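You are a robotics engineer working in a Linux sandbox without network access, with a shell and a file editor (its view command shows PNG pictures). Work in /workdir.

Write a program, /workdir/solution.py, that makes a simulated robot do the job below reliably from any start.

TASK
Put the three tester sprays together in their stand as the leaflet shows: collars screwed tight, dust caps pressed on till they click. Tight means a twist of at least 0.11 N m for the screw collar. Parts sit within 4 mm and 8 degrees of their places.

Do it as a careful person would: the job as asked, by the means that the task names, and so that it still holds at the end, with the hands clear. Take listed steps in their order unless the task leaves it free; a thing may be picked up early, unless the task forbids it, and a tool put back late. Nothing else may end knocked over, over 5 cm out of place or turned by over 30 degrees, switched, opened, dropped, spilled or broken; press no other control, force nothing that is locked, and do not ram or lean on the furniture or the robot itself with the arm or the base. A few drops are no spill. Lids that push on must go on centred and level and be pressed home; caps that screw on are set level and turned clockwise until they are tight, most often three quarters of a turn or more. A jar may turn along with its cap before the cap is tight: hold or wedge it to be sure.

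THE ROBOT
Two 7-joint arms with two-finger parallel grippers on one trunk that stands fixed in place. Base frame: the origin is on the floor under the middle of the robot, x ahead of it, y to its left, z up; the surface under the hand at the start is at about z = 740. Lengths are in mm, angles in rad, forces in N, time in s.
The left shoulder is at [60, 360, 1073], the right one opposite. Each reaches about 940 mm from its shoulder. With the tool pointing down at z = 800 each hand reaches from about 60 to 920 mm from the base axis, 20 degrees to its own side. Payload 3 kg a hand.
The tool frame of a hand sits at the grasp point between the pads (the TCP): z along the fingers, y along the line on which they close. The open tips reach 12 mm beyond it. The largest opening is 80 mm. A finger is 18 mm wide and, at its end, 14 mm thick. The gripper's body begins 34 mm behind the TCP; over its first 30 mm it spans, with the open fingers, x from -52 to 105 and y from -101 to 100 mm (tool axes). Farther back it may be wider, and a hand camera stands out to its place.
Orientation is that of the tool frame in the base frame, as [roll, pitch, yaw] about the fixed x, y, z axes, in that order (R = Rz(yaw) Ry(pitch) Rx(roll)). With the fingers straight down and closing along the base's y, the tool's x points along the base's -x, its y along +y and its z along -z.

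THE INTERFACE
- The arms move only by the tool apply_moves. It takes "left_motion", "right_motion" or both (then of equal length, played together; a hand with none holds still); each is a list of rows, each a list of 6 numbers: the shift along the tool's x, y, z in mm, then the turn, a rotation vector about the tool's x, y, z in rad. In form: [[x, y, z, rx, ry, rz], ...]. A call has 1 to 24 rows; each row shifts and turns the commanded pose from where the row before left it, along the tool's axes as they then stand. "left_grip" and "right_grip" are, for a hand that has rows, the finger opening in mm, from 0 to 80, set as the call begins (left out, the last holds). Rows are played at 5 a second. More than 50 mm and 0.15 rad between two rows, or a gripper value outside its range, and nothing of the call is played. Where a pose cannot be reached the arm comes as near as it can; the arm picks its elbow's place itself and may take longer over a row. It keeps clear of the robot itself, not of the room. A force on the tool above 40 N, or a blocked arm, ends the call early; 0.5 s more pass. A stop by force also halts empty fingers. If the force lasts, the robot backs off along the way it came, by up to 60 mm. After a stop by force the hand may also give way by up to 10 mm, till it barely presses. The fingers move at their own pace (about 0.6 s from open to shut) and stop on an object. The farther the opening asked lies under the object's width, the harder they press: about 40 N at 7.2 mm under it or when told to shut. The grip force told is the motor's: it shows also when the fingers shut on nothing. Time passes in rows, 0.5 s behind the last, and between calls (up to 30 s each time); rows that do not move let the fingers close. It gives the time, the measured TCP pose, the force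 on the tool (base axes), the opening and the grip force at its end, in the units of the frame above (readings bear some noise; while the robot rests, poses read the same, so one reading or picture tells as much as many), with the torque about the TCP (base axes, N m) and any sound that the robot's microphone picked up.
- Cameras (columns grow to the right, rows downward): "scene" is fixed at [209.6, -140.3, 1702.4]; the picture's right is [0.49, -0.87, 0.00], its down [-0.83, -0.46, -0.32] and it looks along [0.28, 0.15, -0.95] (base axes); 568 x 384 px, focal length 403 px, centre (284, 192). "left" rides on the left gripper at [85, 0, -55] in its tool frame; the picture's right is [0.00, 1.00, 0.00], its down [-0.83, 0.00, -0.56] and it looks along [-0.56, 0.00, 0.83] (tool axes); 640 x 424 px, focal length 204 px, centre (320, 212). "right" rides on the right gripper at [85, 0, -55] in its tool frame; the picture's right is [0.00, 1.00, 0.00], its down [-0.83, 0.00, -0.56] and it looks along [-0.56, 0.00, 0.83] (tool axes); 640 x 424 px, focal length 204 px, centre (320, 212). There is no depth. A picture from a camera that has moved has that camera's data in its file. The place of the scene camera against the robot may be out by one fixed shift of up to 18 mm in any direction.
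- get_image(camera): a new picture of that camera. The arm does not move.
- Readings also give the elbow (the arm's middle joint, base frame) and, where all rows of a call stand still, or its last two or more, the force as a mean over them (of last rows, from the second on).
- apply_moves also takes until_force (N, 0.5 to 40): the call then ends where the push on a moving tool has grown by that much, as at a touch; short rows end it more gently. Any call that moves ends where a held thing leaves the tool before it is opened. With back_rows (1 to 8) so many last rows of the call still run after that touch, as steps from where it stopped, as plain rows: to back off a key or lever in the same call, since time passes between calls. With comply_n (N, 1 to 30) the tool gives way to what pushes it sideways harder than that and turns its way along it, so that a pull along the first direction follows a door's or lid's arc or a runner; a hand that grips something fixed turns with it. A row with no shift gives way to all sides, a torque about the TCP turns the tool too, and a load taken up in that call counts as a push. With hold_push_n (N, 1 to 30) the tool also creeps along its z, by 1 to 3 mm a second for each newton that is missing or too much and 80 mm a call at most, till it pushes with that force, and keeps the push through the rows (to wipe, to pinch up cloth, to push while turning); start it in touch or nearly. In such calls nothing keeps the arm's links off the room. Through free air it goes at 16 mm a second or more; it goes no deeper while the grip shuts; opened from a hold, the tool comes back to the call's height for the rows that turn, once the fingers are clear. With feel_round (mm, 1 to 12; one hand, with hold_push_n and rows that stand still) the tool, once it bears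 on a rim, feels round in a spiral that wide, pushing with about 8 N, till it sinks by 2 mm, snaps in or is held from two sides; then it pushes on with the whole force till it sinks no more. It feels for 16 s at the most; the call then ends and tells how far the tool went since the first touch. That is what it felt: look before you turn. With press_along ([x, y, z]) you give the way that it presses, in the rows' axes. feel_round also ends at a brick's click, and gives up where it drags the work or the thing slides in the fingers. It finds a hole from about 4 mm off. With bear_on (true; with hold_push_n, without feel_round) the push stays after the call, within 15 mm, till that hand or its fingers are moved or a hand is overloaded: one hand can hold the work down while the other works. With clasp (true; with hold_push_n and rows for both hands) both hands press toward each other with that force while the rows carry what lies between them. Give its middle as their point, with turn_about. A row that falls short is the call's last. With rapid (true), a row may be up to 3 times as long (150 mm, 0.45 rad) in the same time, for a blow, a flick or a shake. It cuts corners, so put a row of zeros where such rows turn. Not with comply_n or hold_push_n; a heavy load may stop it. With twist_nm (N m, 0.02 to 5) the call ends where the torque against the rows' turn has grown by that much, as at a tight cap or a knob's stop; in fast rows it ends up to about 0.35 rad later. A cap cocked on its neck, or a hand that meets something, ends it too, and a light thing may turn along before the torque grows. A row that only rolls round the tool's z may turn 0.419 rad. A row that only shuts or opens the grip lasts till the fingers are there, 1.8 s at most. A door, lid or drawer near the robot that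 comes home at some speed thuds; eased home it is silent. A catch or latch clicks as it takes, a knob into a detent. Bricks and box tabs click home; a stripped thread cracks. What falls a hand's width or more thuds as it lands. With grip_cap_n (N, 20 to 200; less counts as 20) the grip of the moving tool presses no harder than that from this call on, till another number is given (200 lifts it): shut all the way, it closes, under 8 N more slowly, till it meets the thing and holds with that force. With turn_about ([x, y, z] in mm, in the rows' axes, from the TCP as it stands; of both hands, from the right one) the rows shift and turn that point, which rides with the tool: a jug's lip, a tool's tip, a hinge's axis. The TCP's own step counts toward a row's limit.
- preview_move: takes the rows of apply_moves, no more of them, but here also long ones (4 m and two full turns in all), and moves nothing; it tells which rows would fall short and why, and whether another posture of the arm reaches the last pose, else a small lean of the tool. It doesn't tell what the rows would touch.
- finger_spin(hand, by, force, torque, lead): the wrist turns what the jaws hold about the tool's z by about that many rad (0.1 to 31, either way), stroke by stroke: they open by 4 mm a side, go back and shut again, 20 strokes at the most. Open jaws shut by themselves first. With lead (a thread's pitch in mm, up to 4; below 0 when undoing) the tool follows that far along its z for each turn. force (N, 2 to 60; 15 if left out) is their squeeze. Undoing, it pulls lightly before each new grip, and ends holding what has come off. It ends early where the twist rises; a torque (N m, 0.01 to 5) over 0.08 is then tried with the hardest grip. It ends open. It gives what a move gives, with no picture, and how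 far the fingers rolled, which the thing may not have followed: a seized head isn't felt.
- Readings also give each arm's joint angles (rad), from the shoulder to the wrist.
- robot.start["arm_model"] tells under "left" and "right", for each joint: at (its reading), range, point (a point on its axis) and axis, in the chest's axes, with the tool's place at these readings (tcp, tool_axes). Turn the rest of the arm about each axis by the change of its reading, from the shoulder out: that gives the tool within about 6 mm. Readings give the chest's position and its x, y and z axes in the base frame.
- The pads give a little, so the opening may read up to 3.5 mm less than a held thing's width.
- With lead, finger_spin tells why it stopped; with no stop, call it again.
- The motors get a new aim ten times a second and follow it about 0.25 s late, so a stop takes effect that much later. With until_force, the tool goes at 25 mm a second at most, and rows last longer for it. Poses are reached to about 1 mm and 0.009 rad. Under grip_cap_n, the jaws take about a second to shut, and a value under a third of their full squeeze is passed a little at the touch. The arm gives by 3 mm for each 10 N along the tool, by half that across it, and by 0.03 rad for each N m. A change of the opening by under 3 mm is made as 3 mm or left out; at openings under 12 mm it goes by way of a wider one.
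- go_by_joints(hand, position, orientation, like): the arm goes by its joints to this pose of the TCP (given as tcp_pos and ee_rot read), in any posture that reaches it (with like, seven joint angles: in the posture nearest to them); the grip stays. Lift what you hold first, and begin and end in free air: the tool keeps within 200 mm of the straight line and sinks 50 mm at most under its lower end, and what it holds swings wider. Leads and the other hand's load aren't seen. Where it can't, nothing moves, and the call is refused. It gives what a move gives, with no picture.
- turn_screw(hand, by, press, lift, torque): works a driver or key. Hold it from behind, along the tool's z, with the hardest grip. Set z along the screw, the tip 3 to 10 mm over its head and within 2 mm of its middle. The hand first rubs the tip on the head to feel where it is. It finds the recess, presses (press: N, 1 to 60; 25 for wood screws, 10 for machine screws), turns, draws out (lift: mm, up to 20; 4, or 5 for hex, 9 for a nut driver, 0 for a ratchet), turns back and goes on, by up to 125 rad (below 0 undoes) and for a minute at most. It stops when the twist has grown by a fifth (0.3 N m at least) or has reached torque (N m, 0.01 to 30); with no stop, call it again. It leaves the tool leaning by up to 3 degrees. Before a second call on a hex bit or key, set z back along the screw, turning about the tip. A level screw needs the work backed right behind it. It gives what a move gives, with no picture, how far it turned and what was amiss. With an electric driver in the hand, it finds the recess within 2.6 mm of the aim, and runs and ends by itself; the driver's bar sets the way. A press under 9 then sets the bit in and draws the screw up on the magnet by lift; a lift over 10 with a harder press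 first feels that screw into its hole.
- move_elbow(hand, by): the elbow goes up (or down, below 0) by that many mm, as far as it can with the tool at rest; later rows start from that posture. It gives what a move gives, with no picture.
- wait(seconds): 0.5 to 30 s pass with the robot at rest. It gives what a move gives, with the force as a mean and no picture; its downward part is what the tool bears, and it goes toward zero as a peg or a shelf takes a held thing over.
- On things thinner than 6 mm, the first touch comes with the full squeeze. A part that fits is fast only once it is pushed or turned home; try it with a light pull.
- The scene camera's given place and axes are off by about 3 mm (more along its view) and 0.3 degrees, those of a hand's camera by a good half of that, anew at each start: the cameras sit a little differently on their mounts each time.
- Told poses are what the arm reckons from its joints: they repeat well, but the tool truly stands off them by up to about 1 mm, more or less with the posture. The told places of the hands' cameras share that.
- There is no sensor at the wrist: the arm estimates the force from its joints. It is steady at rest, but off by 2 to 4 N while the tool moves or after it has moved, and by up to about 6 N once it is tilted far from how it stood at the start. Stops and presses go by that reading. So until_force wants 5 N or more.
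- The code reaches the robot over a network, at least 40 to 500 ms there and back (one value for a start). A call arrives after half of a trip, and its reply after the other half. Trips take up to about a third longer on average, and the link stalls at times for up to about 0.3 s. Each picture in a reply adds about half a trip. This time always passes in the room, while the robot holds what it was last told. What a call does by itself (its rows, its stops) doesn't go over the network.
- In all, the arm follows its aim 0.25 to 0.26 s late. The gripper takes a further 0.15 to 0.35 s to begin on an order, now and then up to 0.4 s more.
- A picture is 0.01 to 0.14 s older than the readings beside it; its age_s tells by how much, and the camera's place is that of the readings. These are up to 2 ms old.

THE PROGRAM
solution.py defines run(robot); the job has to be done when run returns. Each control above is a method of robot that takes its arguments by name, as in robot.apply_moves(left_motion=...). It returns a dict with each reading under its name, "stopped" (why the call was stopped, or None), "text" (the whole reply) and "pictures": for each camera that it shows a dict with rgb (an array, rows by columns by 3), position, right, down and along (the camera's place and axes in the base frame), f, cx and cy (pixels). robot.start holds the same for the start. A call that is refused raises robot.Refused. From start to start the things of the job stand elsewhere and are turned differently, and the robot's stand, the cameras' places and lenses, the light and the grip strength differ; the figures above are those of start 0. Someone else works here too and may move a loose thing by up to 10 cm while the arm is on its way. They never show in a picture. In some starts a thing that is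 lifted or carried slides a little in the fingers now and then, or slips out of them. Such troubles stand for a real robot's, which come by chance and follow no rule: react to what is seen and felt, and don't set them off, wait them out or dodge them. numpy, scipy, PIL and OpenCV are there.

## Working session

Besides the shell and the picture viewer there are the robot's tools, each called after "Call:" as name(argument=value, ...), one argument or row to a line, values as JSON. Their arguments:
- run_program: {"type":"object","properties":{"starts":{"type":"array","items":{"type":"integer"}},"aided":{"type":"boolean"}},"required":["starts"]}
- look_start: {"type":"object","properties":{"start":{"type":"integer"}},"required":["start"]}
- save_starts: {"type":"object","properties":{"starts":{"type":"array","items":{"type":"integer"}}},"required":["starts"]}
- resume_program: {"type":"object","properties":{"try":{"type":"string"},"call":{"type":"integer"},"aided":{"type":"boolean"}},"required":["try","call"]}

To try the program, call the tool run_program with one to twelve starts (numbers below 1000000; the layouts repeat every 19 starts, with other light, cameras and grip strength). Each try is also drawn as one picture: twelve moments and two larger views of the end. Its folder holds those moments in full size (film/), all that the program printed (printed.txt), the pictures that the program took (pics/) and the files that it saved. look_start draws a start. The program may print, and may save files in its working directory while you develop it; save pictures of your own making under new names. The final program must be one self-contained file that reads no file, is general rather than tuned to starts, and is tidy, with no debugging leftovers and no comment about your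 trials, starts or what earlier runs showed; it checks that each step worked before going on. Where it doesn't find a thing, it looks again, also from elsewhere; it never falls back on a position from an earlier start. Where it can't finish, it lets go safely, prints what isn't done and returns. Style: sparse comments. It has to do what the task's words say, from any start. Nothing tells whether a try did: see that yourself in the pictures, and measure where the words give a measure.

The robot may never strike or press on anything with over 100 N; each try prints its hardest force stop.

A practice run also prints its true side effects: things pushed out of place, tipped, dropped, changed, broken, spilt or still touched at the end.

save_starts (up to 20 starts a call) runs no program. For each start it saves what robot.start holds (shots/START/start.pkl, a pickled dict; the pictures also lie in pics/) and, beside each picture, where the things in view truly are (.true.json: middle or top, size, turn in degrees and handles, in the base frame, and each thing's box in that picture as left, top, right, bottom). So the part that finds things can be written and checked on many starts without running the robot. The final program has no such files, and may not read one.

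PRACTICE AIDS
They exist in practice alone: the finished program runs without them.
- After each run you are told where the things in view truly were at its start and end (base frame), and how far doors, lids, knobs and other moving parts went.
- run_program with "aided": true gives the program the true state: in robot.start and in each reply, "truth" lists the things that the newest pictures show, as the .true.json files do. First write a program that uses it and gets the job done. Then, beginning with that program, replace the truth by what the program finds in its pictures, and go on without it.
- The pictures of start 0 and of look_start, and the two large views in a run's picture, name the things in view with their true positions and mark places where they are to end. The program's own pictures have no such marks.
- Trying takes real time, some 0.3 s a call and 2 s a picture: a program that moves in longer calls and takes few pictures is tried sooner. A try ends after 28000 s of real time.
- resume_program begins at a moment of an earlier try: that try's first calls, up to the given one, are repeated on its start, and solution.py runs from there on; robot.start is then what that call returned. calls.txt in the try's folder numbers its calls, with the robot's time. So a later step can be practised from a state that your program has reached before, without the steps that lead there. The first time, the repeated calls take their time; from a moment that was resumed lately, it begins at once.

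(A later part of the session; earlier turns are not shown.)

```bash
cd /workdir && cat src/f_job.py
```

```text
# ---------------------------------------------------------------- the job

HIGH = TABLE + 305
PITCH = 3.0 / (2 * math.pi)
THREAD, WIND = 12.8, 0.25
REPEATS = 5
WANTED = {**dict.fromkeys(COLOURS, 1), 'pump holder': 1, 'stand': 1, 'sign': 1, 'leaflet': 2, 'cap': 3, 'collar': 3,
          'pump': 3}
# Two rounds of places to look from, for the left hand: x, y, yaw.
LOOKOUTS = (((400, 170, 0), (660, 170, 0), (560, 0, -1.05)), ((640, 300, -0.9), (720, 60, 0), (480, 20, 0.7)))
SUPPORTS = {'pump': COLOURS, 'collar': COLOURS, 'cap': ('collar',)}


class Job:
    def __init__(self, robot):
        self.arms = [Arm(robot, 'right'), Arm(robot, 'left')]
        self.scene = Scene(self.arms)
        self.errand, self.blocked, self.retries, self.reseats = None, None, 0, 0
        self.doubted, self.silent = set(), set()
        # Things that may have fallen, each with the pictures that show it since.
        self.astray = {}

    # -- getting about

    def held(self):
        return [t for arm in self.arms if arm.grasp for t in (arm.grasp.thing, *self.scene.riders(arm.grasp.thing))]

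    def standing(self, but=None):
        held = self.held()
        return [thing for thing in self.scene.things if thing not in held and thing is not but]

    def route(self, arm, goal, grip=None):
        """Goes up, across at the lowest height that is clear, and down."""
        cloud = self.scene.cloud(self.held())
        cloud = cloud[cloud[:, 2] > TABLE + 30]
        start, opening = arm.aim, max(arm.opening, grip or 0)
        if len(start.at_height(0).steps_to(goal.at_height(0), 14, 0.1)) < 2:
            return arm.move(goal, stride=25, rest=2, grip=grip)

        def clear(pose):
            load = arm.grasp and arm.grasp.load_at(pose.pos, pose.axes)
            return gaps(arm, pose, opening, cloud).min() > 14 and \
                (not load or load.pos[2] > TABLE + 45 and load_gap(load.copy(load.pos - 10 * UP), cloud) > 9)

        lowest = max(min(start.pos[2], goal.pos[2]), TABLE + 90) if self.scene.things else HIGH
        for height in np.arange(lowest, max(lowest, HIGH + 30) + 1, 12):
            over = arm.crossing(*(arm.drawn_in(pose.at_height(height)) if height > pose.pos[2] else pose
                                  for pose in (start, goal)))
            if all(clear(pose) for pose in trace(over, 20, 0.2)):
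                break
        if grip and gaps(arm, start, opening, cloud).min() < 8:
            arm.move(over[0])
        arm.move(*over, goal, rest=2, grip=grip)

    def park(self, arm):
        if not arm.parked:
            self.route(arm, Pose((330, arm.sign * 580, 1080), arm.sign * 0.5))
            arm.parked = True

    def travel(self, arm, goal, grip=None):
        for other in self.arms:
            if other is not arm:
                self.park(other)
        arm.parked = False
        self.route(arm, goal, grip)

    def look_from(self, arm, pose, grip=None):
        self.travel(arm, pose, grip)
        return arm.look()

    def hover(self, arm, pose):
        """The pose raised by up to 45 mm, as far as the arm reaches."""
        raised = [pose.shifted(more * UP) for more in (45, 30, 15)]
        return next((high for high in raised if arm.reaches(high, 15)), raised[-1])

    def vantage(self, arm, pose):
        """A pose over the given one that is headed across it, as one heading leaves distances along it unsure."""
        cloud = self.scene.cloud(self.held())
        side = (1 if pose.yaw < arm.bearing(pose.pos) + 0.4 else -1) * (-1) ** self.retries
        swings = side * np.array([1.4, -1.4, 0.9, -0.9])
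        for swing, more in itertools.product(swings, range(15 + 10 * self.retries, 140, 30)):
            turned = Pose(pose.pos + more * UP, pose.yaw + swing, pose.pitch * bool(arm.grasp))
            if arm.reaches(turned, 15) and gaps(arm, turned, 80, cloud).min() > 14 and arm.swings(turned, pose):
                return turned
        return self.hover(arm, pose)

    # -- looking

    def look_around(self, lookouts):
        views = []
        for arm in sorted(self.arms, key=lambda arm: arm.parked):
            taken = [self.look_from(arm, Pose((x, arm.sign * y, HIGH), arm.sign * yaw), None if arm.grasp else 80)
                     for x, y, yaw in lookouts]
            if not arm.mount.any() and not arm.grasp:
                mount = calibrate(taken)
                arm.mount = arm.mount if mount is None else mount
                for view in taken:
                    view.remount(arm.mount)
            views += taken
        return views

    def survey(self):
        """Finds everything; looks again from other places for what doesn't show."""
        views = []
        for lookouts in LOOKOUTS:
            views += self.look_around(lookouts)
            missing = self.take_stock(views)
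            if not missing:
                break
        self.scene.clutter = find_clutter(views, self.standing())
        # A thing that merely doesn't show now is looked for again when its turn comes.
        for kind in missing:
            things = self.scene.all(kind)
            if len(things) < WANTED[kind] or any(self.astray.get(thing) == [] for thing in things):
                raise Trouble(f'a {kind} was not found')

    def take_stock(self, views):
        missing = []
        for kind, count in WANTED.items():
            lost = [thing for thing in self.standing() if thing.kind == kind and kind != 'leaflet'
                    and not thing.seated and not self.recognise(thing, views)]
            known = [thing for thing in self.standing() if thing not in lost and thing.base not in lost]
            new = count - len(self.scene.all(kind))
            if new and kind in PATTERNS:
                found = search(kind, new, views, known, ((650, 1100), (-300, 800)) if kind == 'leaflet' else BENCH)
                missing += [kind] * (new - len(found)) * (kind != 'leaflet')
                for thing in found:
                    self.add(thing)
                known += found
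            for thing in lost:
                if self.find_again(thing, views, known):
                    known.append(thing)
                else:
                    missing.append(kind)
        return missing

    def recognise(self, thing, views):
        """Finds a known thing where it was last, or else in a seat or hole that it may have fallen into."""
        scene = self.scene
        if thing.kind == 'pump' and thing.base:
            return True
        places = [thing] * (thing not in self.astray) + scene.open_seats(thing.kind)
        for place in places + scene.open_holes() * (thing.kind == 'pump'):
            seen = self.locate(thing, views, moves_of(place) + shifts(0.3 * UP), place)
            if seen:
                self.shift(thing, seen)
                thing.base = thing.base if place.seated else place.base
                scene.settle(thing)
                self.astray.pop(thing, None)
                return True
        return False

    def find_again(self, thing, views, known):
        """Searches the whole table for a thing that has been moved or has fallen."""
        if thing.kind not in BULKS:
            self.astray.pop(thing, None)
        found = thing.kind in PATTERNS and thing not in self.astray and search(thing.kind, 1, views, known)
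        seen = found[0] if found else thing.kind in BULKS and search_fallen(thing.kind, views, known)
        if seen:
            self.shift(thing, seen)
            self.doubted.discard(thing)
            if not found:
                self.astray[thing] = views
        return bool(seen)

    def examine(self, thing):
        """Sees from close by, and from two sides, how a thing has come to rest."""
        views = self.astray.pop(thing)
        middle, cloud = thing.world(BULKS[thing.kind][0] * UP), self.scene.cloud()
        arm = self.arms[int(middle[1] > 0)]
        for rise, back in itertools.product(range(80, 220, 15), (0, 50, 100, 150)):
            yaw = arm.bearing(middle) / 2
            over = Pose(middle + spin(yaw) @ [-back, 0, rise], yaw, back / 300)
            if arm.reaches(over, 15) and gaps(arm, over, 80, cloud).min() > 14:
                views = views + [self.look_from(arm, pose, 80) for pose in (self.vantage(arm, over), over)]
                seen = search_fallen(thing.kind, views, self.standing(but=thing), thing)
                if not seen:
                    raise Trouble(f'the {thing.kind} does not show from close by')
                self.shift(thing, seen)
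                return self.scene.settle(thing)

    def add(self, thing):
        scene = self.scene
        scene.things.append(thing)
        if thing.kind == 'pump holder':
            thing.axes = spin(wrap(thing.yaw + math.pi / 2, math.pi) - math.pi / 2)
            scene.things += scene.open_holes()
        if thing.kind == 'sign':
            thing.base = Thing('sign holder', thing.pos - 10 * UP, thing.yaw)
            scene.things.append(thing.base)
            scene.homes['sign holder'] = thing.base.copy()

    def shift(self, thing, to):
        """Notes that the thing, with all that rides on it, stands elsewhere."""
        if thing.kind in ('pump holder', 'sign'):
            to = to.copy(yaw=thing.yaw + wrap(to.yaw - thing.yaw, math.pi))
        if thing.kind == 'sign' and thing.base and not thing.seated:
            self.scene.relocate(thing.base, to.copy(to.pos - 10 * UP))
        self.scene.relocate(thing, to)

    def locate(self, thing, views, moves, place=None, latest=0.0):
        """The thing as the pictures show it near its known place, or near the one given; else None."""
        place = place or thing
        trial = place.copy()
        match = fit(trial, views, self.standing(but=thing), moves, limit=4)
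        least = 0.28 if thing.kind == 'stand' else 0.4
        if match.points < 20 or match.share < least or match.latest < latest or norm(trial.pos - place.pos) > 14:
            return None
        return trial if place.fallen else trial.copy([*trial.pos[:2], place.pos[2]], trial.yaw)

    def sight(self, thing, views, surely=False):
        """Refines where the thing stands. surely: it can't have gone, even if it doesn't show."""
        across = abs(views[0].hand.axes[:, 1] @ views[-1].hand.axes[:, 1]) < 0.7
        moves = moves_of(thing) + shifts((2 if across else 0.3) * UP)
        if not across and views[-1].hand.axes[2, 2] > -0.5:
            moves = sideways(views[-1])
        seen = self.locate(thing, views, moves, latest=0.3)
        if seen:
            self.shift(thing, seen)
        elif not surely:
            raise Trouble(f'the {thing.kind} is not where it was')

    def review(self, view):
        """Checks that the loose things near the hand still stand where they were seen."""
        things = self.standing()
        for thing in things:
            if not thing.base and thing not in self.doubted and norm(thing.pos - view.hand.pos) < 330:
                shown, share = view.presence(thing, things)
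                if shown > 40 and share < 0.15:
                    self.doubted.add(thing)
                    raise Trouble(f'the {thing.kind} seems to have moved')

    def check_stand(self):
        """Looks whether the caps and the sign still stand in their places, and whether the sign stands level."""
        arm, stand, sign = min(self.arms, key=lambda arm: arm.parked), self.scene.one('stand'), self.scene.one('sign')
        front = stand.pos + [-70, 0, 230]
        view = self.look_from(arm, Pose(front, arm.bearing(front) / 2), 80)
        self.sight(stand, [view], surely=True)
        for thing in self.scene.all('cap', 'sign'):
            shown, _ = view.presence(thing, self.standing())
            if shown > 40 and thing not in self.doubted and not self.locate(thing, [view], SLIDE):
                self.doubted.add(thing)
                thing.base = None
                raise Trouble(f'the {thing.kind} seems to have left its place')
        seen, moves = sign.copy(yaw=stand.yaw), SLIDE + shifts(2 * UP) + turns(0.002 * UP, 0.03 * sign.axes[:, 1])
        match = fit(seen, [view], self.standing(but=sign), moves, limit=4)
        sign.fast = match.points < 60 or abs(seen.axes[2, 0]) < 0.018

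    def check_grasp(self, arm, view):
        """Sees how the load sits in the fingers, in which it may have slid."""
        grasp, held, (x, y, _) = arm.grasp, view.load, view.hand.axes.T
        if not arm.holds():
            raise Trouble(f'the {held.kind} has left the hand')
        if held.kind == 'sign' or grasp.thing.fallen:
            return
        moves, trials = shifts(1.5 * UP), []
        if held.kind not in ('pump', *COLOURS):
            moves += shifts(0.5 * x) + turns((0.015 if PARTS[held.kind].symmetry else 0.003) * y)
        for slide in range(0, 21, 5):
            view.carry(held.copy(held.pos - slide * UP))
            match = fit(view.load, [view], [], moves, about=view.load.local(view.hand.pos))
            trials.append((match.merit * (1 if slide else 2.5), match, view.load))
        _, match, load = max(trials, key=lambda trial: trial[0])
        unsure = 8 if held.kind == 'pump' else 3.5 if PARTS[held.kind].symmetry else 0
        if match.points > 30 and match.share > 0.4 and norm(load.pos - held.pos) > unsure:
            arm.grasp = Grasp(grasp.thing, view.hand.pos, view.hand.axes, load)
            if abs(arm.grasp.pitch - grasp.pitch) < 0.06:
                arm.grasp.pitch = grasp.pitch
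        view.carry(arm.grasp.load_at(view.hand.pos, view.hand.axes))

    # -- handling

    def grip(self, plan):
        arm, thing, part = plan.arm, plan.thing, PARTS[plan.thing.kind]
        line, hold = plan.pick.axes[:, 1] @ thing.axes, thing.local(plan.pick.pos)
        width = girth(thing, plan.pick.pos, plan.pick.axes)
        clearance = 55 if thing.fallen else part.height - part.grasp + 21

        def pose(rise):
            yaw = plan.pick.yaw + wrap(heading(thing.axes @ line) - plan.pick.yaw)
            return Pose([*thing.world(hold)[:2], plan.pick.pos[2] + rise], yaw, plan.pick.pitch)

        arm.misses += [plan.pick] if thing.fallen else []
        views = [self.look_from(arm, self.vantage(arm, pose(clearance)), open_width(thing, width))]
        self.sight(thing, views)
        self.review(views[0])
        views.append(self.look_from(arm, pose(clearance)))
        self.sight(thing, views)
        arm.trim(pose(clearance), within=1.3)
        if width == FLANGE_WIDTH:
            arm.lower(clearance + 9, 6, gentle=18)
            early = arm.pos[2] > pose(4).pos[2]
        else:
            early = arm.lower(arm.pos[2] - pose(0).pos[2], 8)
        if early:
            raise Trouble(f'the hand was held up on its way down to the {thing.kind}')
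        arm.set_grip(0)
        if not fills(arm.opening, width):
            self.astray[thing] = []
            raise Trouble(f'the fingers missed the {thing.kind}')
        arm.grasp, arm.misses = Grasp(thing, arm.pos, arm.axes), []
        if arm.grasp.endwise is None:
< truncated lines 305-354 >
...UP)) or goal
            stroke = self.sink(arm, pose([*(head.pos - goal.pos)[:2], 0]), stroke, until=12)
        if goal.seated:
            self.sink(arm, pose(0), stroke)
        elif not arm.lower(stroke + 12, 6, gentle=24):
            raise Trouble(f'the {thing.kind} did not reach the table')
        if thing.kind == 'sign':
            self.draw_back(arm)
        self.scene.relocate(thing, goal.copy())
        if snug and thing.kind == 'collar':
            self.screw(arm)
        else:
            self.let_go(arm)
            thing.fast = arm.clicks > clicks
        if not thing.fast:
            view = arm.look()
            if not self.locate(thing, [view], sideways(view)):
                self.astray[thing] = []
                raise Trouble(f'the {thing.kind} is not where it was set down')
        self.scene.settle(thing)

    def sink(self, arm, seated, rise, until=None):
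        """Lowers the load home, or until it is that far over it.

        Where it stops on a rim, lifts it and tries the likeliest other spot."""
        kind = arm.grasp.thing.kind
        foot, part = arm.grasp.foot, PARTS[kind]
        offsets = np.c_[spots(*[np.linspace(-5, 5, 41) * part.slack] * 2), np.zeros(41 ** 2)]
        spread = (np.linalg.norm(offsets, axis=1) / part.slack) ** 2
        fresh = np.exp(-spread / 2) + 0.04 * np.exp(-spread / 12)
        belief, rim, drift = fresh, None, np.zeros(3)
        for _ in range(4 if kind in COLOURS else 40):
            best = offsets[cv2.GaussianBlur(belief.reshape(41, 41), (0, 0), 2.5).argmax()]
            arm.trim(seated.shifted(best - drift + rise * UP), foot, within=max(0.35, part.slack / 3))
            touched = arm.lower(rise - until, 6, gentle=12) if until else arm.lower(rise + 10, 6, gentle=19)
            at = arm.pos + arm.axes @ foot - seated.pos - seated.axes @ foot
            if not touched if until else touched and at[2] < part.play:
                return at[2]
            if not touched:
                break
            if rim is None or abs(at[2] - rim) > 3:
                belief, rim = fresh, at[2]
            belief = belief * (1 - 0.9 * np.exp(-(np.linalg.norm((offsets - at)[:, :2], axis=1) / part.slack) ** 4))
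            drift = (drift + 0.5 * (at - best) * [1, 1, 0]).clip(-1.5, 1.5)
            rise = at[2] + 3 if at[2] < 60 else part.stroke
            arm.move(arm.aim.shifted((rise - at[2] + 0.5) * UP))
        if kind in COLOURS:
            # The rim has swung it in the fingers by now.
            self.set_down(arm, self.scene.bare_pose(arm))
        raise Trouble(f'the {kind} did not reach its place')

    def draw_back(self, arm):
        """Draws the sign against its slot's near end: the far end may lie on the lip without being felt."""
        arm.follow(arm.aim.steps_to(arm.aim.shifted(spin(arm.aim.yaw) @ [2.5, 0, 1]), 0.7, 1), until_force=5)
        arm.lower(8, 6, gentle=8)

    def set_down(self, arm, pose):
        """Lowers the load onto the table at about that pose, to be looked at afresh."""
        thing = arm.grasp.thing
        if norm((pose.pos - arm.aim.pos)[:2]) > 3:
            self.travel(arm, pose.shifted(30 * UP))
        arm.lower(arm.pos[2] - pose.pos[2] + 30, 6, gentle=45)
        self.scene.relocate(thing, arm.grasp.load_at(arm.pos, arm.axes))
        self.astray[thing] = []
        self.let_go(arm)

    def let_go(self, arm):
        grasp, thing = arm.grasp, arm.grasp.thing
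        part, load = PARTS[thing.kind], grasp.load_at(arm.pos, arm.axes)
        if not thing.fallen:
            self.scene.relocate(thing, thing.copy([*load.pos[:2], thing.pos[2]], load.yaw))
        arm.grasp = None
        arm.set_grip(free_width(thing, grasp.width))
        arm.move(arm.aim.shifted((part.height - part.grasp + 34) * UP), stride=20, rest=2)

    def screw(self, arm):
        """Turns the held collar clockwise, stroke by stroke, until it is tight, and lets go."""
        grasp, collar, start = arm.grasp, arm.grasp.thing, arm.pose
        top = self.scene.seat('collar', 0).pos[2]
        turned = (top - collar.pos[2]) / PITCH
        axis = grasp.load_at(start.pos, start.axes).pos + (0.8 + PITCH * turned) * UP
        low, high = self.scene.free_turn(arm, start.shifted(-6 * UP), 44)

        def pose(angle, yaw):
            return grasp.pose_for(axis - PITCH * min(angle, 14) * UP, yaw)

        def stroke(angle):
            poses, done = [], 0
            while done < angle:
                done = min(angle, done + (0.14 if turned + done < 11.6 else 0.06))
                poses.append(pose(turned + done, arm.aim.yaw - done))
            return poses

        try:
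            for _ in range(12):
                before = arm.aim.yaw
                stopped = arm.follow(stroke(before - low - WIND), twist_nm=0.3)
                turned += before - arm.aim.yaw
                arm.follow(stroke(WIND * bool(stopped)), rest=3)
                turned += WIND * bool(stopped)
                wound = arm.torque
                arm.set_grip(44)
                # The torque reading strays, so it counts only once the thread can have run out.
                if wound - arm.torque > 0.17 and turned > THREAD + (not stopped):
                    collar.fast = True
                    # The bottle has wedged in its pocket: turn it straight again.
                    arm.set_grip(0)
                    return arm.move(Pose(arm.aim.pos + 0.5 * UP, arm.aim.yaw + 0.07), rest=1)
                if turned > 20:
                    break
                arm.roll(high)
                arm.trim(pose(turned, high), grasp.foot, within=0.8)
                arm.set_grip(0)
            raise Trouble('the collar does not get tight')
        finally:
            collar.pos[2] = top - min(PITCH * turned, 6)
            self.let_go(arm)

    def tighten(self, collar):
        plan = self.scene.plan(collar, collar)
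        if not plan:
            raise Trouble('no way to reach a loose collar')
        self.grip(plan)
        self.screw(plan.arm)

    def press(self, cap):
        """Presses the cap on with the shut fingertips until it clicks."""
        arm = min(self.arms, key=lambda arm: norm(arm.pos - cap.pos))
        if norm(arm.pos - cap.pos) > 90:
            plan = self.scene.plan(cap, cap)
            if not plan:
                raise Trouble('no way to reach a loose cap')
            arm = plan.arm
            self.sight(cap, [self.look_from(arm, plan.pick.shifted(44 * UP), 40)])
        above, clicks = Pose(cap.pos + 52 * UP, arm.aim.yaw), arm.clicks
        arm.set_grip(0)
        arm.move(above, stride=15, rest=1)
        for force in (18, 28):
            arm.lower(22, force, gentle=18)
            arm.move(above, stride=10)
            cap.fast = arm.clicks > clicks
            if cap.fast:
                return
        self.silent.add(cap)

    def carry(self, plan):
        self.pick(plan)
        self.place(plan)

    def drag(self, bottle):
        """Slides a fallen bottle out of a tight place; tells whether there was a way."""
        way = self.scene.plan_drag(bottle)
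        if not way:
            return False
        arm, poses, goal = way
        before = bottle.pos
        self.travel(arm, poses[0].shifted(25 * UP), 45)
        if arm.lower(35, 6, gentle=20):
            arm.follow([pose.at_height(arm.aim.pos[2]) for pose in trace(poses, 6, 0.08)], hold_push_n=8)
            arm.resync()
            self.scene.relocate(bottle, goal)
        arm.move(arm.aim.shifted(50 * UP), stride=20, rest=2)
        self.astray[bottle] = []
        self.examine(bottle)
        if norm(bottle.pos - before) < 10:
            raise Trouble(f'the {bottle.kind} does not slide')
        return True

    def push_sign(self):
        push = self.scene.plan_push()
        if not push:
            return False
        arm, start, end = push
        sign = self.scene.one('sign')
        views = [self.look_from(arm, start.shifted(70 * UP), 60)]
        self.sight(sign, views)
        if arm.lower(70, 8, gentle=20):
            raise Trouble('the hand touched something behind the sign')
        arm.follow(start.steps_to(end, 3, 0.04), until_force=10)
        arm.move(arm.aim.shifted(spin(end.yaw) @ [4, 0, 0]), rest=1)
        arm.move(arm.aim.shifted(70 * UP), stride=20, rest=2)
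        pushed = end.pos - start.pos + spin(start.yaw) @ [6, 0, 0]
        self.shift(sign, sign.copy(sign.pos + pushed, sign.yaw + end.yaw - start.yaw))
        self.sight(sign, [arm.look()])
        return True

    # -- what comes next

    def free(self, thing):
        """Moves the thing to an easy place, or first the pump holder out of its way; tells whether it could."""
        scene = self.scene
        plan = scene.plan_aside(thing)
        if cost_of(plan) > 1.5 * EASY and 'pump holder' not in scene.homes:
            room = scene.plan_room(thing)
            if room:
                scene.homes['pump holder'], self.blocked = room.thing.copy(), thing
                plan = room
        if plan:
            self.carry(plan)
        return bool(plan)

    def next_parts(self):
        """The parts that the leaflet calls for now, each with its seat."""
        scene = self.scene
        bottles = sorted(scene.loose(*COLOURS), key=lambda bottle: (bottle.fallen, -bottle.pos[0]))
        if bottles:
            return [(bottle, scene.seat(bottle.kind, COLOURS.index(bottle.kind))) for bottle in bottles[:1]]
        for kind in ('pump', 'collar', 'cap'):
            if scene.loose(kind):
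                return [(thing, scene.open_seats(kind)[0]) for thing in scene.loose(kind)]
        return [(sign, scene.seat('sign', 0)) for sign in scene.loose('sign')]

    def step(self):
        """Does the next thing; tells whether there was any left."""
        scene = self.scene
        if self.held():
            self.place(self.errand)
            return True
        for thing in scene.all('collar', 'cap'):
            if thing.seated and not thing.fast and thing not in self.silent:
                (self.tighten if thing.kind == 'collar' else self.press)(thing)
                return True
        for thing in scene.all(*BULKS):
            if thing in self.astray:
                self.examine(thing)
                return True
            if thing.fallen and (self.free(thing) or thing.kind in COLOURS and self.drag(thing)):
                return True
        if self.blocked:
            thing, self.blocked = self.blocked, None
            return self.free(thing) or True
        if 'pump holder' in scene.homes:
            plan = scene.plan(scene.one('pump holder'), scene.homes['pump holder'])
            if plan:
                self.carry(plan)
                del scene.homes['pump holder']
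                return True
        if scene.loose(*COLOURS):
            awkward = filter(scene.awkward, scene.loose('collar', 'cap'))
            if any(self.free(thing) for thing in sorted(awkward, key=lambda thing: cost_of(scene.plan_aside(thing)))):
                return True
        parts = self.next_parts()
        if not parts:
            self.check_stand()
            sign = scene.one('sign')
            plan = not sign.fast and self.reseats < 2 and scene.plan(sign, scene.seat('sign', 0))
            if plan:
                self.reseats += 1
                self.carry(plan)
            return bool(plan)
        plans = [scene.plan(thing, seat) for thing, seat in parts if PARTS[thing.kind].symmetry or not thing.fallen]
        plan = min(plans, key=cost_of, default=None)
        if cost_of(plan) > 1.5 * EASY:
            thing = plan.thing if plan else parts[0][0]
            if thing.kind == 'sign' and self.push_sign():
                return True
            if thing.kind not in ('sign', 'pump') and not thing.fallen and self.free(thing):
                return True
        if not plan:
            raise Trouble(f'no way to take the {parts[0][0].kind} to its place')
        self.carry(plan)
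        return True

    def withdraw(self, arm):
        """Takes the hand up and clear of whatever it was at."""
        if arm.parked:
            return
        arm.resync()
        grasp = arm.grasp
        # A stop by force halts fingers that have just lost their load, so that they seem to hold it still.
        arm.follow([], grip=0 if grasp and arm.opening > 12 else None)
        if grasp and not arm.holds():
            self.astray[grasp.thing] = []
            if arm.opening > 8:
                # The fingers have caught it by its neck.
                part, load = PARTS[grasp.thing.kind], grasp.load_at(arm.pos, arm.axes)
                grasp.foot -= (part.height - part.grasp) * load.axes[:, 2] @ arm.axes
                self.set_down(arm, self.scene.bare_pose(arm))
            arm.grasp = None
        if not arm.grasp:
            arm.set_grip(arm.opening + 12)
        rise = arm.aim.steps_to(arm.aim.shifted(np.clip(HIGH - arm.pos[2], 0, 170) * UP), 20, 1)
        arm.follow([arm.drawn_in(pose) for pose in rise], rest=2)
        arm.resync()

    def work(self):
        """Works through the steps, looking anew after each trouble, until the same one keeps coming."""
        steps, troubles = iter(range(90)), collections.Counter()
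        while max(troubles.values(), default=0) < REPEATS and sum(troubles.values()) < 5 * REPEATS:
            try:
                if troubles:
                    for arm in self.arms:
                        self.withdraw(arm)
                # A load held from the side would swing too wide on the way round the table.
                if not any(arm.grasp and abs(arm.grasp.pitch) > 0.3 for arm in self.arms):
                    self.survey()
                for _ in steps:
                    if not self.step():
                        break
                    self.retries = 0
                return
            except Trouble as trouble:
                print(f'Trouble: {trouble}.')
                troubles[str(trouble)] += 1
                self.retries += 1

    def undone(self):
        scene = self.scene
        counts = {kind: count - sum(t.seated and (t.fast or kind in (*COLOURS, 'pump')) for t in scene.all(kind))
                  for kind, count in WANTED.items() if kind in PARTS and kind != 'pump holder'}
        return [f'{count} x {kind}' for kind, count in counts.items() if count] + \
            ['the pump holder back in its place'] * ('pump holder' in scene.homes)

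    def retire(self, arm):
        if arm.grasp:
            self.set_down(arm, self.scene.bare_pose(arm))
        self.park(arm)

    def run(self):
        self.work()
        for arm in sorted(self.arms, key=lambda arm: arm.parked):
            for last_step in (self.withdraw, self.retire):
                try:
                    last_step(arm)
                except Trouble as trouble:
                    print(f'Trouble: {trouble}.')
        print('Not done: ' + ', '.join(self.undone()) if self.undone() else 'All parts are in place.')


def run(robot):
    Job(robot).run()
```

```bash
cd /workdir && sed -n 300,358p src/f_job.py
```

```text
        if not fills(arm.opening, width):
            self.astray[thing] = []
            raise Trouble(f'the fingers missed the {thing.kind}')
        arm.grasp, arm.misses = Grasp(thing, arm.pos, arm.axes), []
        if arm.grasp.endwise is None:
            arm.grasp.foot[1] = 0
        if part.symmetry == math.pi:
            arm.grasp.twist = wrap(round(arm.grasp.twist / (math.pi / 2)) * math.pi / 2)

    def pick(self, plan):
        arm, thing = plan.arm, plan.thing
        self.grip(plan)
        self.errand, thing.base, thing.fast = plan, None, False
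        arm.move(arm.aim.shifted((120 if thing.kind == 'pump' and not thing.fallen else 30) * UP), stride=20)

    def sight_goal(self, goal, views):
        """Where the load's foot is to go, by what it is to stand on."""
        if not goal.seated:
            return goal
        self.sight(self.scene.one('stand'), views)
        goal = self.scene.seat(goal.kind, goal.index)
        for under in self.scene.stack(goal.pos):
            if under.kind in SUPPORTS.get(goal.kind, ()):
                if len(views) > 1:
                    self.sight(under, views, surely=True)
                goal.pos[:2] = under.pos[:2]
        return goal

    def place(self, plan):
        """Brings the load to its goal and sets it down."""
        arm, thing, goal, part = plan.arm, plan.thing, plan.goal, PARTS[plan.thing.kind]
        if thing.fallen and not goal.seated:
            return self.set_down(arm, plan.place)
        goal = self.scene.seat(thing.kind, goal.index) if goal.seated else goal
        yaw = self.scene.plan_place(arm, goal)
        if yaw is None:
            raise Trouble(f'there is no room to set the {thing.kind} down')
        twist, stroke = yaw - goal.yaw, part.stroke if goal.seated else 20
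        lead = goal.axes @ [0, -25, 0] * (thing.kind == 'sign')

        def pose(offset):
            return arm.grasp.pose_for(goal.pos + offset, yaw + wrap(goal.yaw + twist - yaw))

        snug = goal.seated and thing.kind in SUPPORTS
        views = [self.look_from(arm, (self.vantage if snug else self.hover)(arm, pose(lead + stroke * UP)))]
        self.check_grasp(arm, views[0])
        goal = self.sight_goal(goal, views)
        self.review(views[0])
        views.append(self.look_from(arm, pose(lead + stroke * UP)))
        self.check_grasp(arm, views[1])
        goal = self.sight_goal(goal, views)
        clicks = arm.clicks
        if snug and thing.kind == 'collar':
            pump = next(under for under in self.scene.stack(goal.pos) if under.kind == 'pump')
            head = self.locate(pump, views, SLIDE + shifts(2 * UP)) or goal
            stroke = self.sink(arm, pose([*(head.pos - goal.pos)[:2], 0]), stroke, until=12)
        if goal.seated:
            self.sink(arm, pose(0), stroke)
        elif not arm.lower(stroke + 12, 6, gentle=24):
```

```bash
cd /workdir && cat src/e_plan.py
```

```text
# ---------------------------------------------------------------- planning

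def boxes(*rows):
    """Rounded boxes from rows of (x range, y range, z range, rounding)."""
    spans = np.array([row[:3] for row in rows], float)
    rounding = np.array([row[3] for row in rows], float)
    return spans.mean(2), abs(spans[..., 1] - spans[..., 0]) / 2 - rounding[:, None], rounding


def box_gaps(points, shape):
    middles, halves, rounding = shape
    if not len(points):
        return np.full(len(middles), 99.0)
    outside = abs(points[:, None] - middles) - halves
    return (np.linalg.norm(outside.clip(min=0), axis=-1) + outside.max(-1).clip(max=0)).min(0) - rounding


@functools.lru_cache(None)
def hand_boxes(opening):
    fingers = [((-9.5, 9.5), (side * opening / 2, side * (opening / 2 + thick)), zs, 0)
               for side in (-1, 1) for thick, zs in ((14.3, (-5, 12)), (20, (-14, -5)), (26, (-34, -14)))]
    return boxes(*fingers, ((-21, 21), (-104, 104), (-80, -34), 4), ((-32, 32), (-104, 104), (-110, -70), 8),
                 ((-53, -20), (-17, 17), (-81, -45), 0), ((76, 111), (-17, 17), (-84, -46), 4),
                 ((20, 85), (-8, 8), (-105, -62), 0), ((-32, 32), (-94, 82), (-158, -108), 10),
                 ((-47, 47), (-47, 47), (-270, -108), 28))


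FINGER_BOXES = 6


def gaps(arm, pose, opening, cloud):
    """How far each part of the hand and the forearm stays from the cloud and from the table."""
    middles, halves, rounding = shape = hand_boxes(round(opening))
    near = (cloud - pose.pos) @ pose.axes
    near = near[(abs(near - [28, 0, -128]) < [110, 130, 166]).all(1)]
    floor = pose.pos[2] + middles @ pose.axes[2] - halves @ abs(pose.axes[2]) - rounding - TABLE
    floor[:FINGER_BOXES] = 99
    wrist, forearm, _, _ = arm.posture(pose)
    balls = wrist - np.outer([-45, 0, 60, 120, 180], forearm)
    tall = cloud[cloud[:, 2] > balls[:, 2].min() - 90]
    arm_gap = np.linalg.norm(tall[:, None] - balls, axis=-1).min(initial=200) - 56
    return np.r_[np.minimum(box_gaps(near, shape), floor), min(arm_gap, balls[:, 2].min() - 62 - TABLE)]


def load_gap(load, cloud):
    near = load.local(cloud)
    shape = boxes(*[(*zip(s.points.min(0), s.points.max(0)), 0) for s in load.solids])
    return box_gaps(near[(abs(near) < 170).all(1)], shape).min()


def crowding(gap):
    return 10 * ((1 - gap.clip(max=20) / 20) ** 3).sum()


class Part:
    """How one kind of part is handled. Heights are over its foot.

    stroke: how far over its seat its foot starts; play: how far off the seat's height it may come to rest;
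    slack: how far off centre it still goes in."""

    def __init__(self, height, grasp, widths, symmetry, stroke, play, slack, pitches):
        self.height, self.grasp, self.widths, self.symmetry = height, grasp, widths, symmetry
        self.stroke, self.play, self.slack, self.pitches = stroke, play, slack, pitches


LEANS = (0, 10, -10, 20, -20, 28, -28)
STEEP_LEANS = LEANS + (-40, -50)
FINE_LEANS = STEEP_LEANS + (5, -5, 15, -15, 24, -24, 32, -32, -36)
PARTS = {**{tone: Part(118, 88, (36, 50), math.pi, 36, 12, 2.0, LEANS) for tone in COLOURS},
         'pump': Part(138, 128, (14,), 2 * math.pi, 120, 19, 3.0, LEANS),
         'collar': Part(24, 14, (31,), None, 45, 2.5, 0.75, (0,)),
         'cap': Part(32, 22, (27,), None, 34, 3, 0.85, (0,)),
         'sign': Part(34, 37, (4, 180), math.pi, 18, 4.8, 1.7, (-72, -66, -60)),
         'pump holder': Part(138, 121, (156, 43), math.pi, 20, 4, 3.0, (0, 10, -10))}
SIGN_END = 89.0
TUBE_END, TUBE_WIDTH, FLANGE, FLANGE_WIDTH = 74, 4.2, 109, 2
# The heights at which a part that lies in a tight place can be taken.
HOLDS = {**dict.fromkeys(COLOURS, (20, 38, 56, 74, 88)), 'pump': (25, 45, 65, 90, 100, FLANGE, 128)}
EASY = 14.0

Plan = collections.namedtuple('Plan', 'cost arm thing goal pick place')


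def cost_of(plan):
    return plan.cost if plan else math.inf


def grasp_pose(thing, yaw, pitch, hold=None):
    pos = thing.world((hold or PARTS[thing.kind].grasp) * UP) + 7 * UP * (thing.fallen and thing.kind in COLOURS)
    if hold == FLANGE:
        # The fingertips rest on the pump's head and body, with the flange's rim between them.
        pos -= 19 * Pose(pos, yaw, pitch).axes[:, 2]
    pos[2] = max(pos[2], TABLE + 12.4 * math.cos(pitch) + 9.5 * abs(math.sin(pitch)) + 1.6)
    return Pose(pos + spin(yaw) @ [SIGN_END, 0, 0] * (thing.kind == 'sign'), yaw, pitch)


def girth(thing, pos, axes):
    """How wide the thing is between the fingers of a hand that stands so."""
    line, widths = axes[:, 1] @ thing.axes, PARTS[thing.kind].widths
    if thing.kind == 'pump' and abs(line[2]) > 0.7:
        return FLANGE_WIDTH
    if thing.kind == 'pump' and thing.local(pos)[2] < TUBE_END:
        return TUBE_WIDTH
    return widths[round(heading(line) / (math.pi / 2)) % len(widths)]


def fills(opening, width):
    return opening > 0.4 and abs(opening - width) < 4


def free_width(thing, width):
    return width + (6 if thing.kind == 'sign' else 9)


def open_width(thing, width):
    if thing.kind == 'sign':
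        return free_width(thing, width) + 8 * (not thing.seated)
    return width + (14 if thing.fallen else 22)


def closing_lines(thing, placing, hold):
    """The nearly level lines along which the fingers may close on the thing."""
    if hold == FLANGE:
        return [side * thing.axes[:, 2] for side in (1, -1) if abs(thing.axes[2, 2]) < 0.2]
    symmetry = PARTS[thing.kind].symmetry
    count, slant = (4, 0.4) if symmetry == math.pi else (36 if symmetry or placing else 72, 0.1)
    lines = [thing.axes @ spin(twist)[:, 1] for twist in np.arange(count) * 2 * math.pi / count]
    return [line for line in lines if abs(line[2]) <= slant]


def rate_poses(arm, thing, pitch, cloud, placing=False, hold=None):
    """The poses in which the arm can hold the thing where it is, with their costs."""
    cloud = cloud[np.linalg.norm(cloud[:, :2] - thing.pos[:2], axis=1) < 420]
    lift = max(PARTS[thing.kind].stroke + 20, TABLE + 70 - thing.pos[2]) if placing or not thing.fallen else 100
    rated = []
    for line, laps in itertools.product(closing_lines(thing, placing, hold), (-1, 0, 1)):
        pose = grasp_pose(thing, heading(line) + 2 * math.pi * laps, pitch, hold)
        facing, width = pose.yaw - arm.bearing(thing.pos), girth(thing, pose.pos, pose.axes)
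        top = pose.shifted(lift * UP)
        if abs(facing) > 3.8 or width > 60 or not (arm.reaches(pose) and arm.reaches(top)):
            continue
        gap = gaps(arm, pose, (free_width if placing else open_width)(thing, width), cloud)
        if thing.kind == 'sign' and thing.seated:
            gap[:FINGER_BOXES] += 8
        if gap[:FINGER_BOXES].min() > 1.5 and gap[FINGER_BOXES:].min() > 3.5:
            stretch = max(0, 60 - arm.posture(top)[2])
            frail = thing.kind == 'pump' and width <= TUBE_WIDTH
            misses = sum(norm(miss.pos - pose.pos) + 50 * norm(miss.axes - pose.axes) < 15 for miss in arm.misses)
            rated.append((crowding(gap) + 0.8 * abs(facing) + 0.06 * stretch + 5 * frail + 6 * misses, pose))
    return rated


def rate_pitches(grasp):
    """The pitches at which a load can be set down, with their costs.

    A fallen collar or cap need not be quite upright, as it rights itself; at worst it is laid on its side."""
    thing = grasp.thing
    if not thing.fallen or PARTS[thing.kind].symmetry:
        return [(0, round(grasp.pitch, 3))] * (-1.45 < grasp.pitch < 0.9)
    rated = []
    for pitch in np.radians((-60, -50, -35, -20, 0, 20, 28)):
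        tilt = abs(wrap(pitch - grasp.pitch))
        if tilt < (0.6 if thing.kind == 'collar' else 0.4):
            rated.append((10 * tilt, pitch))
        elif abs(tilt - math.pi / 2) < 0.37 and -0.9 < pitch < 0.4:
            rated.append((40, pitch))
    return rated


def turned_right(goal, yaw):
    symmetry = PARTS[goal.kind].symmetry
    matters = goal.seated and symmetry or goal.kind == 'pump holder'
    return not matters or abs(wrap(yaw - goal.yaw, symmetry if goal.seated else 2 * math.pi)) < 0.1


def wrong_turn_cost(goal, yaw):
    """A pump's nozzle should face the front if it can; other parts must fit their seats."""
    return 0 if turned_right(goal, yaw) else 12 if goal.kind == 'pump' else math.inf


class Scene:
    """What is known to stand on the table."""

    def __init__(self, arms):
        self.arms, self.things, self.clutter = arms, [], np.zeros((0, 3))
        # Where the holders stood before the robot moved them.
        self.homes = {}

    def all(self, *kinds):
        return [thing for thing in self.things if thing.kind in kinds]

    def loose(self, *kinds):
        return [thing for thing in self.all(*kinds) if not thing.seated]

    def one(self, kind):
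        return self.all(kind)[0]

    def riders(self, thing):
        return [other for other in self.things if other.base is thing]

    def relocate(self, thing, to):
        for rider in self.riders(thing):
            rider.pos, rider.axes = to.world(thing.local(rider.pos)), to.axes @ thing.axes.T @ rider.axes
        thing.pos, thing.axes = to.pos, to.axes

    def cloud(self, without=(), extra=()):
        return np.vstack([self.clutter] + [t.skin() for t in [*self.things, *extra] if t not in without])

    def stack(self, place):
        return [t for t in self.things if t.seated and norm(t.pos[:2] - place[:2]) < 12]

    def seat(self, kind, index):
        """The part as it is to stand in its place."""
        stand = self.one('stand')
        place = stand.world(SLOT if kind == 'sign' else POCKETS[index] + SEAT_HEIGHTS.get(kind, 0) * UP)
        goal = Thing(kind, place, stand.yaw)
        goal.base, goal.index = stand, index
        return goal

    def open_seats(self, kind):
        """The seats that are ready for a part of the kind."""
        if not self.all('stand'):
            return []
        if kind in COLOURS or kind == 'sign':
            return [self.seat(kind, COLOURS.index(kind) if kind in COLOURS else 0)]
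        seats = [self.seat(kind, index) for index in range(3)] if kind in SEAT_HEIGHTS else []
        return [seat for seat in seats if len(self.stack(seat.pos)) == 1 + list(SEAT_HEIGHTS).index(kind)]

    def open_holes(self):
        """A pump as it would stand in each empty hole of its holder."""
        holes = []
        for holder, place in itertools.product(self.all('pump holder'), RACK):
            hole = Thing('pump', holder.world(place), holder.yaw)
            hole.base = holder
            if all(norm(hole.pos - pump.pos) > 9 for pump in self.riders(holder)):
                holes.append(hole)
        return holes

    def settle(self, thing):
        """Notes it if the thing stands in a seat."""
        for seat in self.open_seats(thing.kind):
            if norm((thing.pos - seat.pos) * [1, 1, 0.4]) < 5 and not thing.fallen:
                for under in self.stack(seat.pos):
                    under.solids = [solid for solid in under.solids if solid.tone != 'mouth']
                thing.base, thing.index = seat.base, seat.index

    def sprays(self):
        return [self.seat(kind, index) for index, tone in enumerate(COLOURS) for kind in (tone, 'collar', 'cap')]

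    def plan(self, thing, goal, pitches=None, without=()):
        """The best arm and poses to take the thing to the goal, or None."""
        pitches, best = pitches or (STEEP_LEANS if thing.fallen else PARTS[thing.kind].pitches), None
        without = [thing, *self.riders(thing), *without]
        here, there = self.cloud(without), self.cloud(without + self.stack(goal.pos))
        places = functools.lru_cache(None)(lambda arm, pitch: rate_poses(arm, goal, pitch, there, placing=True))
        for pitch, arm in itertools.product(pitches, self.arms):
            base = 0.2 * abs(pitch - pitches[0]) + 3 * (pitch != pitches[0]) + 1.5 * arm.parked
            if base > cost_of(best):
                continue
            options = []
            for pick_cost, pick in rate_poses(arm, thing, math.radians(pitch), here):
                grasp = Grasp(thing, pick.pos, pick.axes)
                options += [(base + pick_cost + lean_cost + place_cost + 0.3 * abs(place.yaw - pick.yaw)
                             + wrong_turn_cost(goal, place.yaw + grasp.twist), pick, place)
                            for lean_cost, lean in rate_pitches(grasp) for place_cost, place in places(arm, lean)]
            for cost, pick, place in sorted(options, key=lambda option: option[0])[:30]:
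                if cost < cost_of(best) and arm.swings(pick, place):
                    best = Plan(cost, arm, thing, goal, pick, place)
        return best

    def plan_place(self, arm, goal):
        """The best yaw at which the arm can bring what it holds to the goal, or None."""
        grasp = arm.grasp
        cloud = self.cloud([grasp.thing, *self.riders(grasp.thing), *self.stack(goal.pos)])
        rated = [(cost + wrong_turn_cost(goal, pose.yaw + grasp.twist) + 0.3 * abs(pose.yaw - arm.aim.yaw)
                  + 30 * (not arm.swings(arm.aim.shifted(-30 * UP), pose)), pose.yaw)
                 for cost, pose in rate_poses(arm, goal, grasp.pitch, cloud, placing=True)]
        cost, yaw = min(rated, default=(math.inf, None))
        return yaw if cost < math.inf else None

    def free_turn(self, arm, pose, opening):
        """The widest span of yaws about the pose through which the hand can turn: (lowest, highest)."""
        cloud = self.cloud(self.stack(pose.pos))
        cloud = cloud[np.linalg.norm(cloud - pose.pos, axis=1) < 300]
        ends = []
        for step in (-0.1, 0.1):
            turned = Pose(pose.pos, pose.yaw + step)
            while arm.posture(turned)[3] > 0.25 and gaps(arm, turned, opening, cloud).min() > 3:
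                turned = Pose(pose.pos, turned.yaw + step)
            ends.append(turned.yaw - step)
        return ends

    def behind(self, places):
        way = places[..., :2] - self.one('stand').pos[:2]
        return (way[..., 0] > 30) & (abs(way[..., 1]) < 190)

    def awkward(self, thing):
        """Whether the thing lies behind the stand, or will be hard to take from above once the sprays stand."""
        cloud = self.cloud([thing, *self.loose(*COLOURS)], self.sprays())
        return self.behind(thing.pos) or \
            all(cost > EASY for arm in self.arms for cost, _ in rate_poses(arm, thing, 0, cloud))

    def free_spots(self, thing, count, without=()):
        """The thing as it could stand on bare table near the robot, best first."""
        places = spots(range(300, 640, 15), range(-390, 391, 15))
        cloud = self.cloud([thing, *without], self.sprays() * (not thing.fallen) + list(self.homes.values()))
        low, tall = (cKDTree(part[:, :2]).query(places)[0] for part in (cloud, cloud[cloud[:, 2] > TABLE + 48]))
        room = np.minimum(low, tall - 45) * ~self.behind(places)
        merit = np.where(room > 42, room.clip(max=70), -np.inf) - 0.05 * np.linalg.norm(places - [520, 0], axis=1)
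        found = []
        while len(found) < count and merit.max() > -np.inf:
            place = places[merit.argmax()]
            found.append(Thing(thing.kind, [*place, TABLE], heading(thing.axes[:, 1])))
            merit[np.linalg.norm(places - place, axis=1) < 100] = -np.inf
        return found

    def bare_pose(self, arm):
        """The nearest pose in which the arm stands its load on bare table."""
        grasp, here = arm.grasp, arm.aim
        load, cloud = grasp.load_at(here.pos, here.axes), self.cloud([grasp.thing, *self.riders(grasp.thing)])
        places = sorted(self.free_spots(grasp.thing, 5), key=lambda spot: norm(spot.pos - load.pos))
        poses = [grasp.pose_for([*load.pos[:2], TABLE], here.yaw)] + \
            [grasp.pose_for(spot.pos, here.yaw + swing) for spot in places for swing in (0, 0.8, -0.8, 1.6, -1.6)]
        for pose in poses:
            if arm.reaches(pose) and gaps(arm, pose, arm.opening + 9, cloud).min() > 3 and \
                    load_gap(grasp.load_at(pose.pos, pose.axes), cloud) > 4:
                return pose
        return poses[min(1, len(poses) - 1)]

    def plan_aside(self, thing, without=()):
        """A plan that takes the thing from a tight or distant place to one from which it reaches its seat."""
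        if thing.fallen and thing.kind in HOLDS:
            return self.plan_upright(thing, without) or self.plan_lay(thing, without)
        bottle = thing.kind in COLOURS
        seat = self.seat(thing.kind, COLOURS.index(thing.kind) if bottle else 1)
        for spot in self.free_spots(thing, 6):
            if cost_of(self.plan(spot, seat, without=[thing])) < EASY:
                plan = self.plan(thing, spot, LEANS if bottle else FINE_LEANS, without)
                if plan or abs(spot.pos[1]) < 150:
                    return plan
        return None

    def plan_upright(self, thing, without=()):
        """A plan that stands a fallen bottle on the table, or a fallen pump in its seat."""
        if thing.kind == 'pump':
            goals = self.open_seats('pump')[:1]
        else:
            cloud, goals = self.cloud([thing, *without]), self.free_spots(thing, 4, without)
            if not any(rate_poses(arm, thing, pitch, cloud) for arm in self.arms for pitch in np.radians(STEEP_LEANS)):
                return None
            goals = [goal.copy(yaw=yaw) for goal in goals for yaw in (0, math.pi / 4)]
        plans = (self.plan(thing, goal, without=without) for goal in goals)
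        return next((plan for plan in plans if cost_of(plan) < 3 * EASY), None)

    def plan_lay(self, thing, without=()):
        """A plan that takes a fallen bottle or pump by any hold and lays it where it can be stood up."""
        without = [thing, *without]
        cloud = self.cloud(without)
        picks = [(cost + 0.1 * abs(pitch), arm, pick)
                 for arm, pitch, hold in itertools.product(self.arms, STEEP_LEANS, HOLDS[thing.kind])
                 for cost, pick in rate_poses(arm, thing, math.radians(pitch), cloud, hold=hold)]
        swings = np.radians((0, 45, -45, 90, -90, 135, -135, 180))
        for spot, swing in itertools.product(self.free_spots(thing, 4, without), swings):
            for cost, arm, pick in sorted(picks, key=lambda option: option[0])[:12]:
                grasp = Grasp(thing, pick.pos, pick.axes)
                level = wrap(grasp.pitch + math.pi / 2, math.pi) if grasp.endwise is None else 0
                place = Pose(spot.pos, pick.yaw + swing, level)
                load = grasp.load_at(place.pos, place.axes)
                shift = np.r_[(spot.pos - load.skin().mean(0))[:2], TABLE - load.skin()[:, 2].min()]
                place, load = place.shifted(shift), load.copy(load.pos + shift)
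                if load_gap(load, cloud) < 12:
                    break
                if arm.reaches(place) and arm.swings(pick, place) and \
                        gaps(arm, place.shifted(2 * UP), 62, cloud).min() > 5:
                    if self.plan_upright(load, without):
                        return Plan(cost, arm, thing, load, pick, place)
                    break
        return None

    def plan_room(self, thing):
        """A plan that sets the pump holder down where it no longer keeps the hand from the thing, or None."""
        holder = self.one('pump holder')
        along = [holder, *self.riders(holder)]
        freed = norm(thing.pos - holder.pos) < 220 and self.plan_aside(thing, along)
        if cost_of(freed) > (3 if thing.fallen else 2) * EASY:
            return None
        others = self.cloud(along, [freed.goal])
        for shift in sorted(spots(range(-300, 121, 20), range(-440, 201, 20)), key=norm):
            spot = holder.copy(holder.pos + [*shift, 0])
            if norm(spot.pos - freed.goal.pos) < 190 or load_gap(spot, others) < 12:
                continue
            filled = np.vstack([spot.skin(), spot.skin() + 30 * UP])
            if gaps(freed.arm, freed.pick, 55, filled).min() > 14:
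                plan = self.plan(holder, spot)
                if cost_of(plan) < 2 * EASY:
                    return plan
        return None

    def plan_drag(self, bottle):
        """How two fingertips slide a fallen bottle to where it can be taken: arm, poses, the bottle there; or None."""
        over = np.r_[bottle.world(48 * UP)[:2], bottle.skin()[:, 2].max() + 12]
        cloud, yaw = self.cloud([bottle]), wrap(heading(bottle.axes[:, 2]), math.pi)
        if over[2] > TABLE + 70:
            return None
        room = min(load_gap(bottle, cloud) - 3, 5)
        steps = sorted(itertools.product((0, 1, -1), repeat=3), key=norm)[1:19]
        queue = [(arm, yaw + flip, [(0, 0, 0)]) for arm in self.arms for flip in (0, math.pi, -math.pi)]
        tried = set()
        for arm, first_yaw, nodes in itertools.islice(queue, 12000):
            poses = [Pose(over + spin(yaw) @ [15 * x, 15 * y, 0], first_yaw + 0.15 * swing) for x, y, swing in nodes]
            swing = spin(poses[-1].yaw - first_yaw)
            moved = Thing(bottle.kind, poses[-1].pos + swing @ (bottle.pos - over), axes=swing @ bottle.axes)
            gap = load_gap(moved, cloud)
            if gap < room or not arm.reaches(poses[-1].shifted(50 * UP)) or gaps(arm, poses[-1], 45, cloud).min() < 4:
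                continue
            if gap > 15 and len(nodes) > 2 and not any(np.mod(nodes[-1], 2)) and self.plan_aside(moved, [bottle]):
                return arm, poses, moved
            for step in steps:
                node = tuple(np.add(nodes[-1], step))
                if (arm, first_yaw, node) not in tried:
                    tried.add((arm, first_yaw, node))
                    queue.append((arm, first_yaw, nodes + [node]))
        return None

    def plan_push(self):
        """An arm and two poses that push the sign's holder just far enough from the sprays to take the sign."""
        sign, holder, stand = self.one('sign'), self.one('sign holder'), self.one('stand')
        cloud, home = self.cloud([sign, holder]), self.homes['sign holder']
        ahead = sign.yaw + math.pi / 2 + math.pi * (sign.local(stand.pos)[1] < 0)
        options = itertools.product(range(0, 45, 4), np.radians(range(-24, 25, 6)))
        options = sorted(options, key=lambda option: option[0] + 80 * abs(option[1]))
        for limit, (shift, swing) in itertools.product((EASY + 3, 1.5 * EASY), options):
            moved = sign.copy(sign.pos - spin(ahead) @ [shift, 0, 0], sign.yaw + swing)
            under = holder.copy(holder.pos + moved.pos - sign.pos, holder.yaw + swing)
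            if norm(under.pos - home.pos) > 40 or abs(wrap(under.yaw - home.yaw, math.pi)) > 0.43 or \
                    shift < 45 * abs(swing) or load_gap(under, cloud) < 4:
                continue
            if cost_of(self.plan(moved, self.seat('sign', 0), (-72,), [sign, holder])) > limit:
                continue
            for pitch, arm in itertools.product(np.radians((0, 10, 20, 28)), self.arms):
                yaw = wrap(ahead)
                tip = Pose((0, 0, 0), yaw, pitch).axes @ [9.5, 0, 12]
                start = Pose(holder.pos + spin(yaw) @ [14, 0, 0] + 13 * UP - tip, yaw, pitch)
                end = Pose(under.pos + spin(yaw + swing) @ ([8, 0, 13] - tip @ spin(yaw)), yaw + swing, pitch)
                if all(arm.reaches(pose) and gaps(arm, pose, 60, cloud)[FINGER_BOXES:].min() > 6
                       for pose in (start, end)):
                    return arm, start, end
        return None
```

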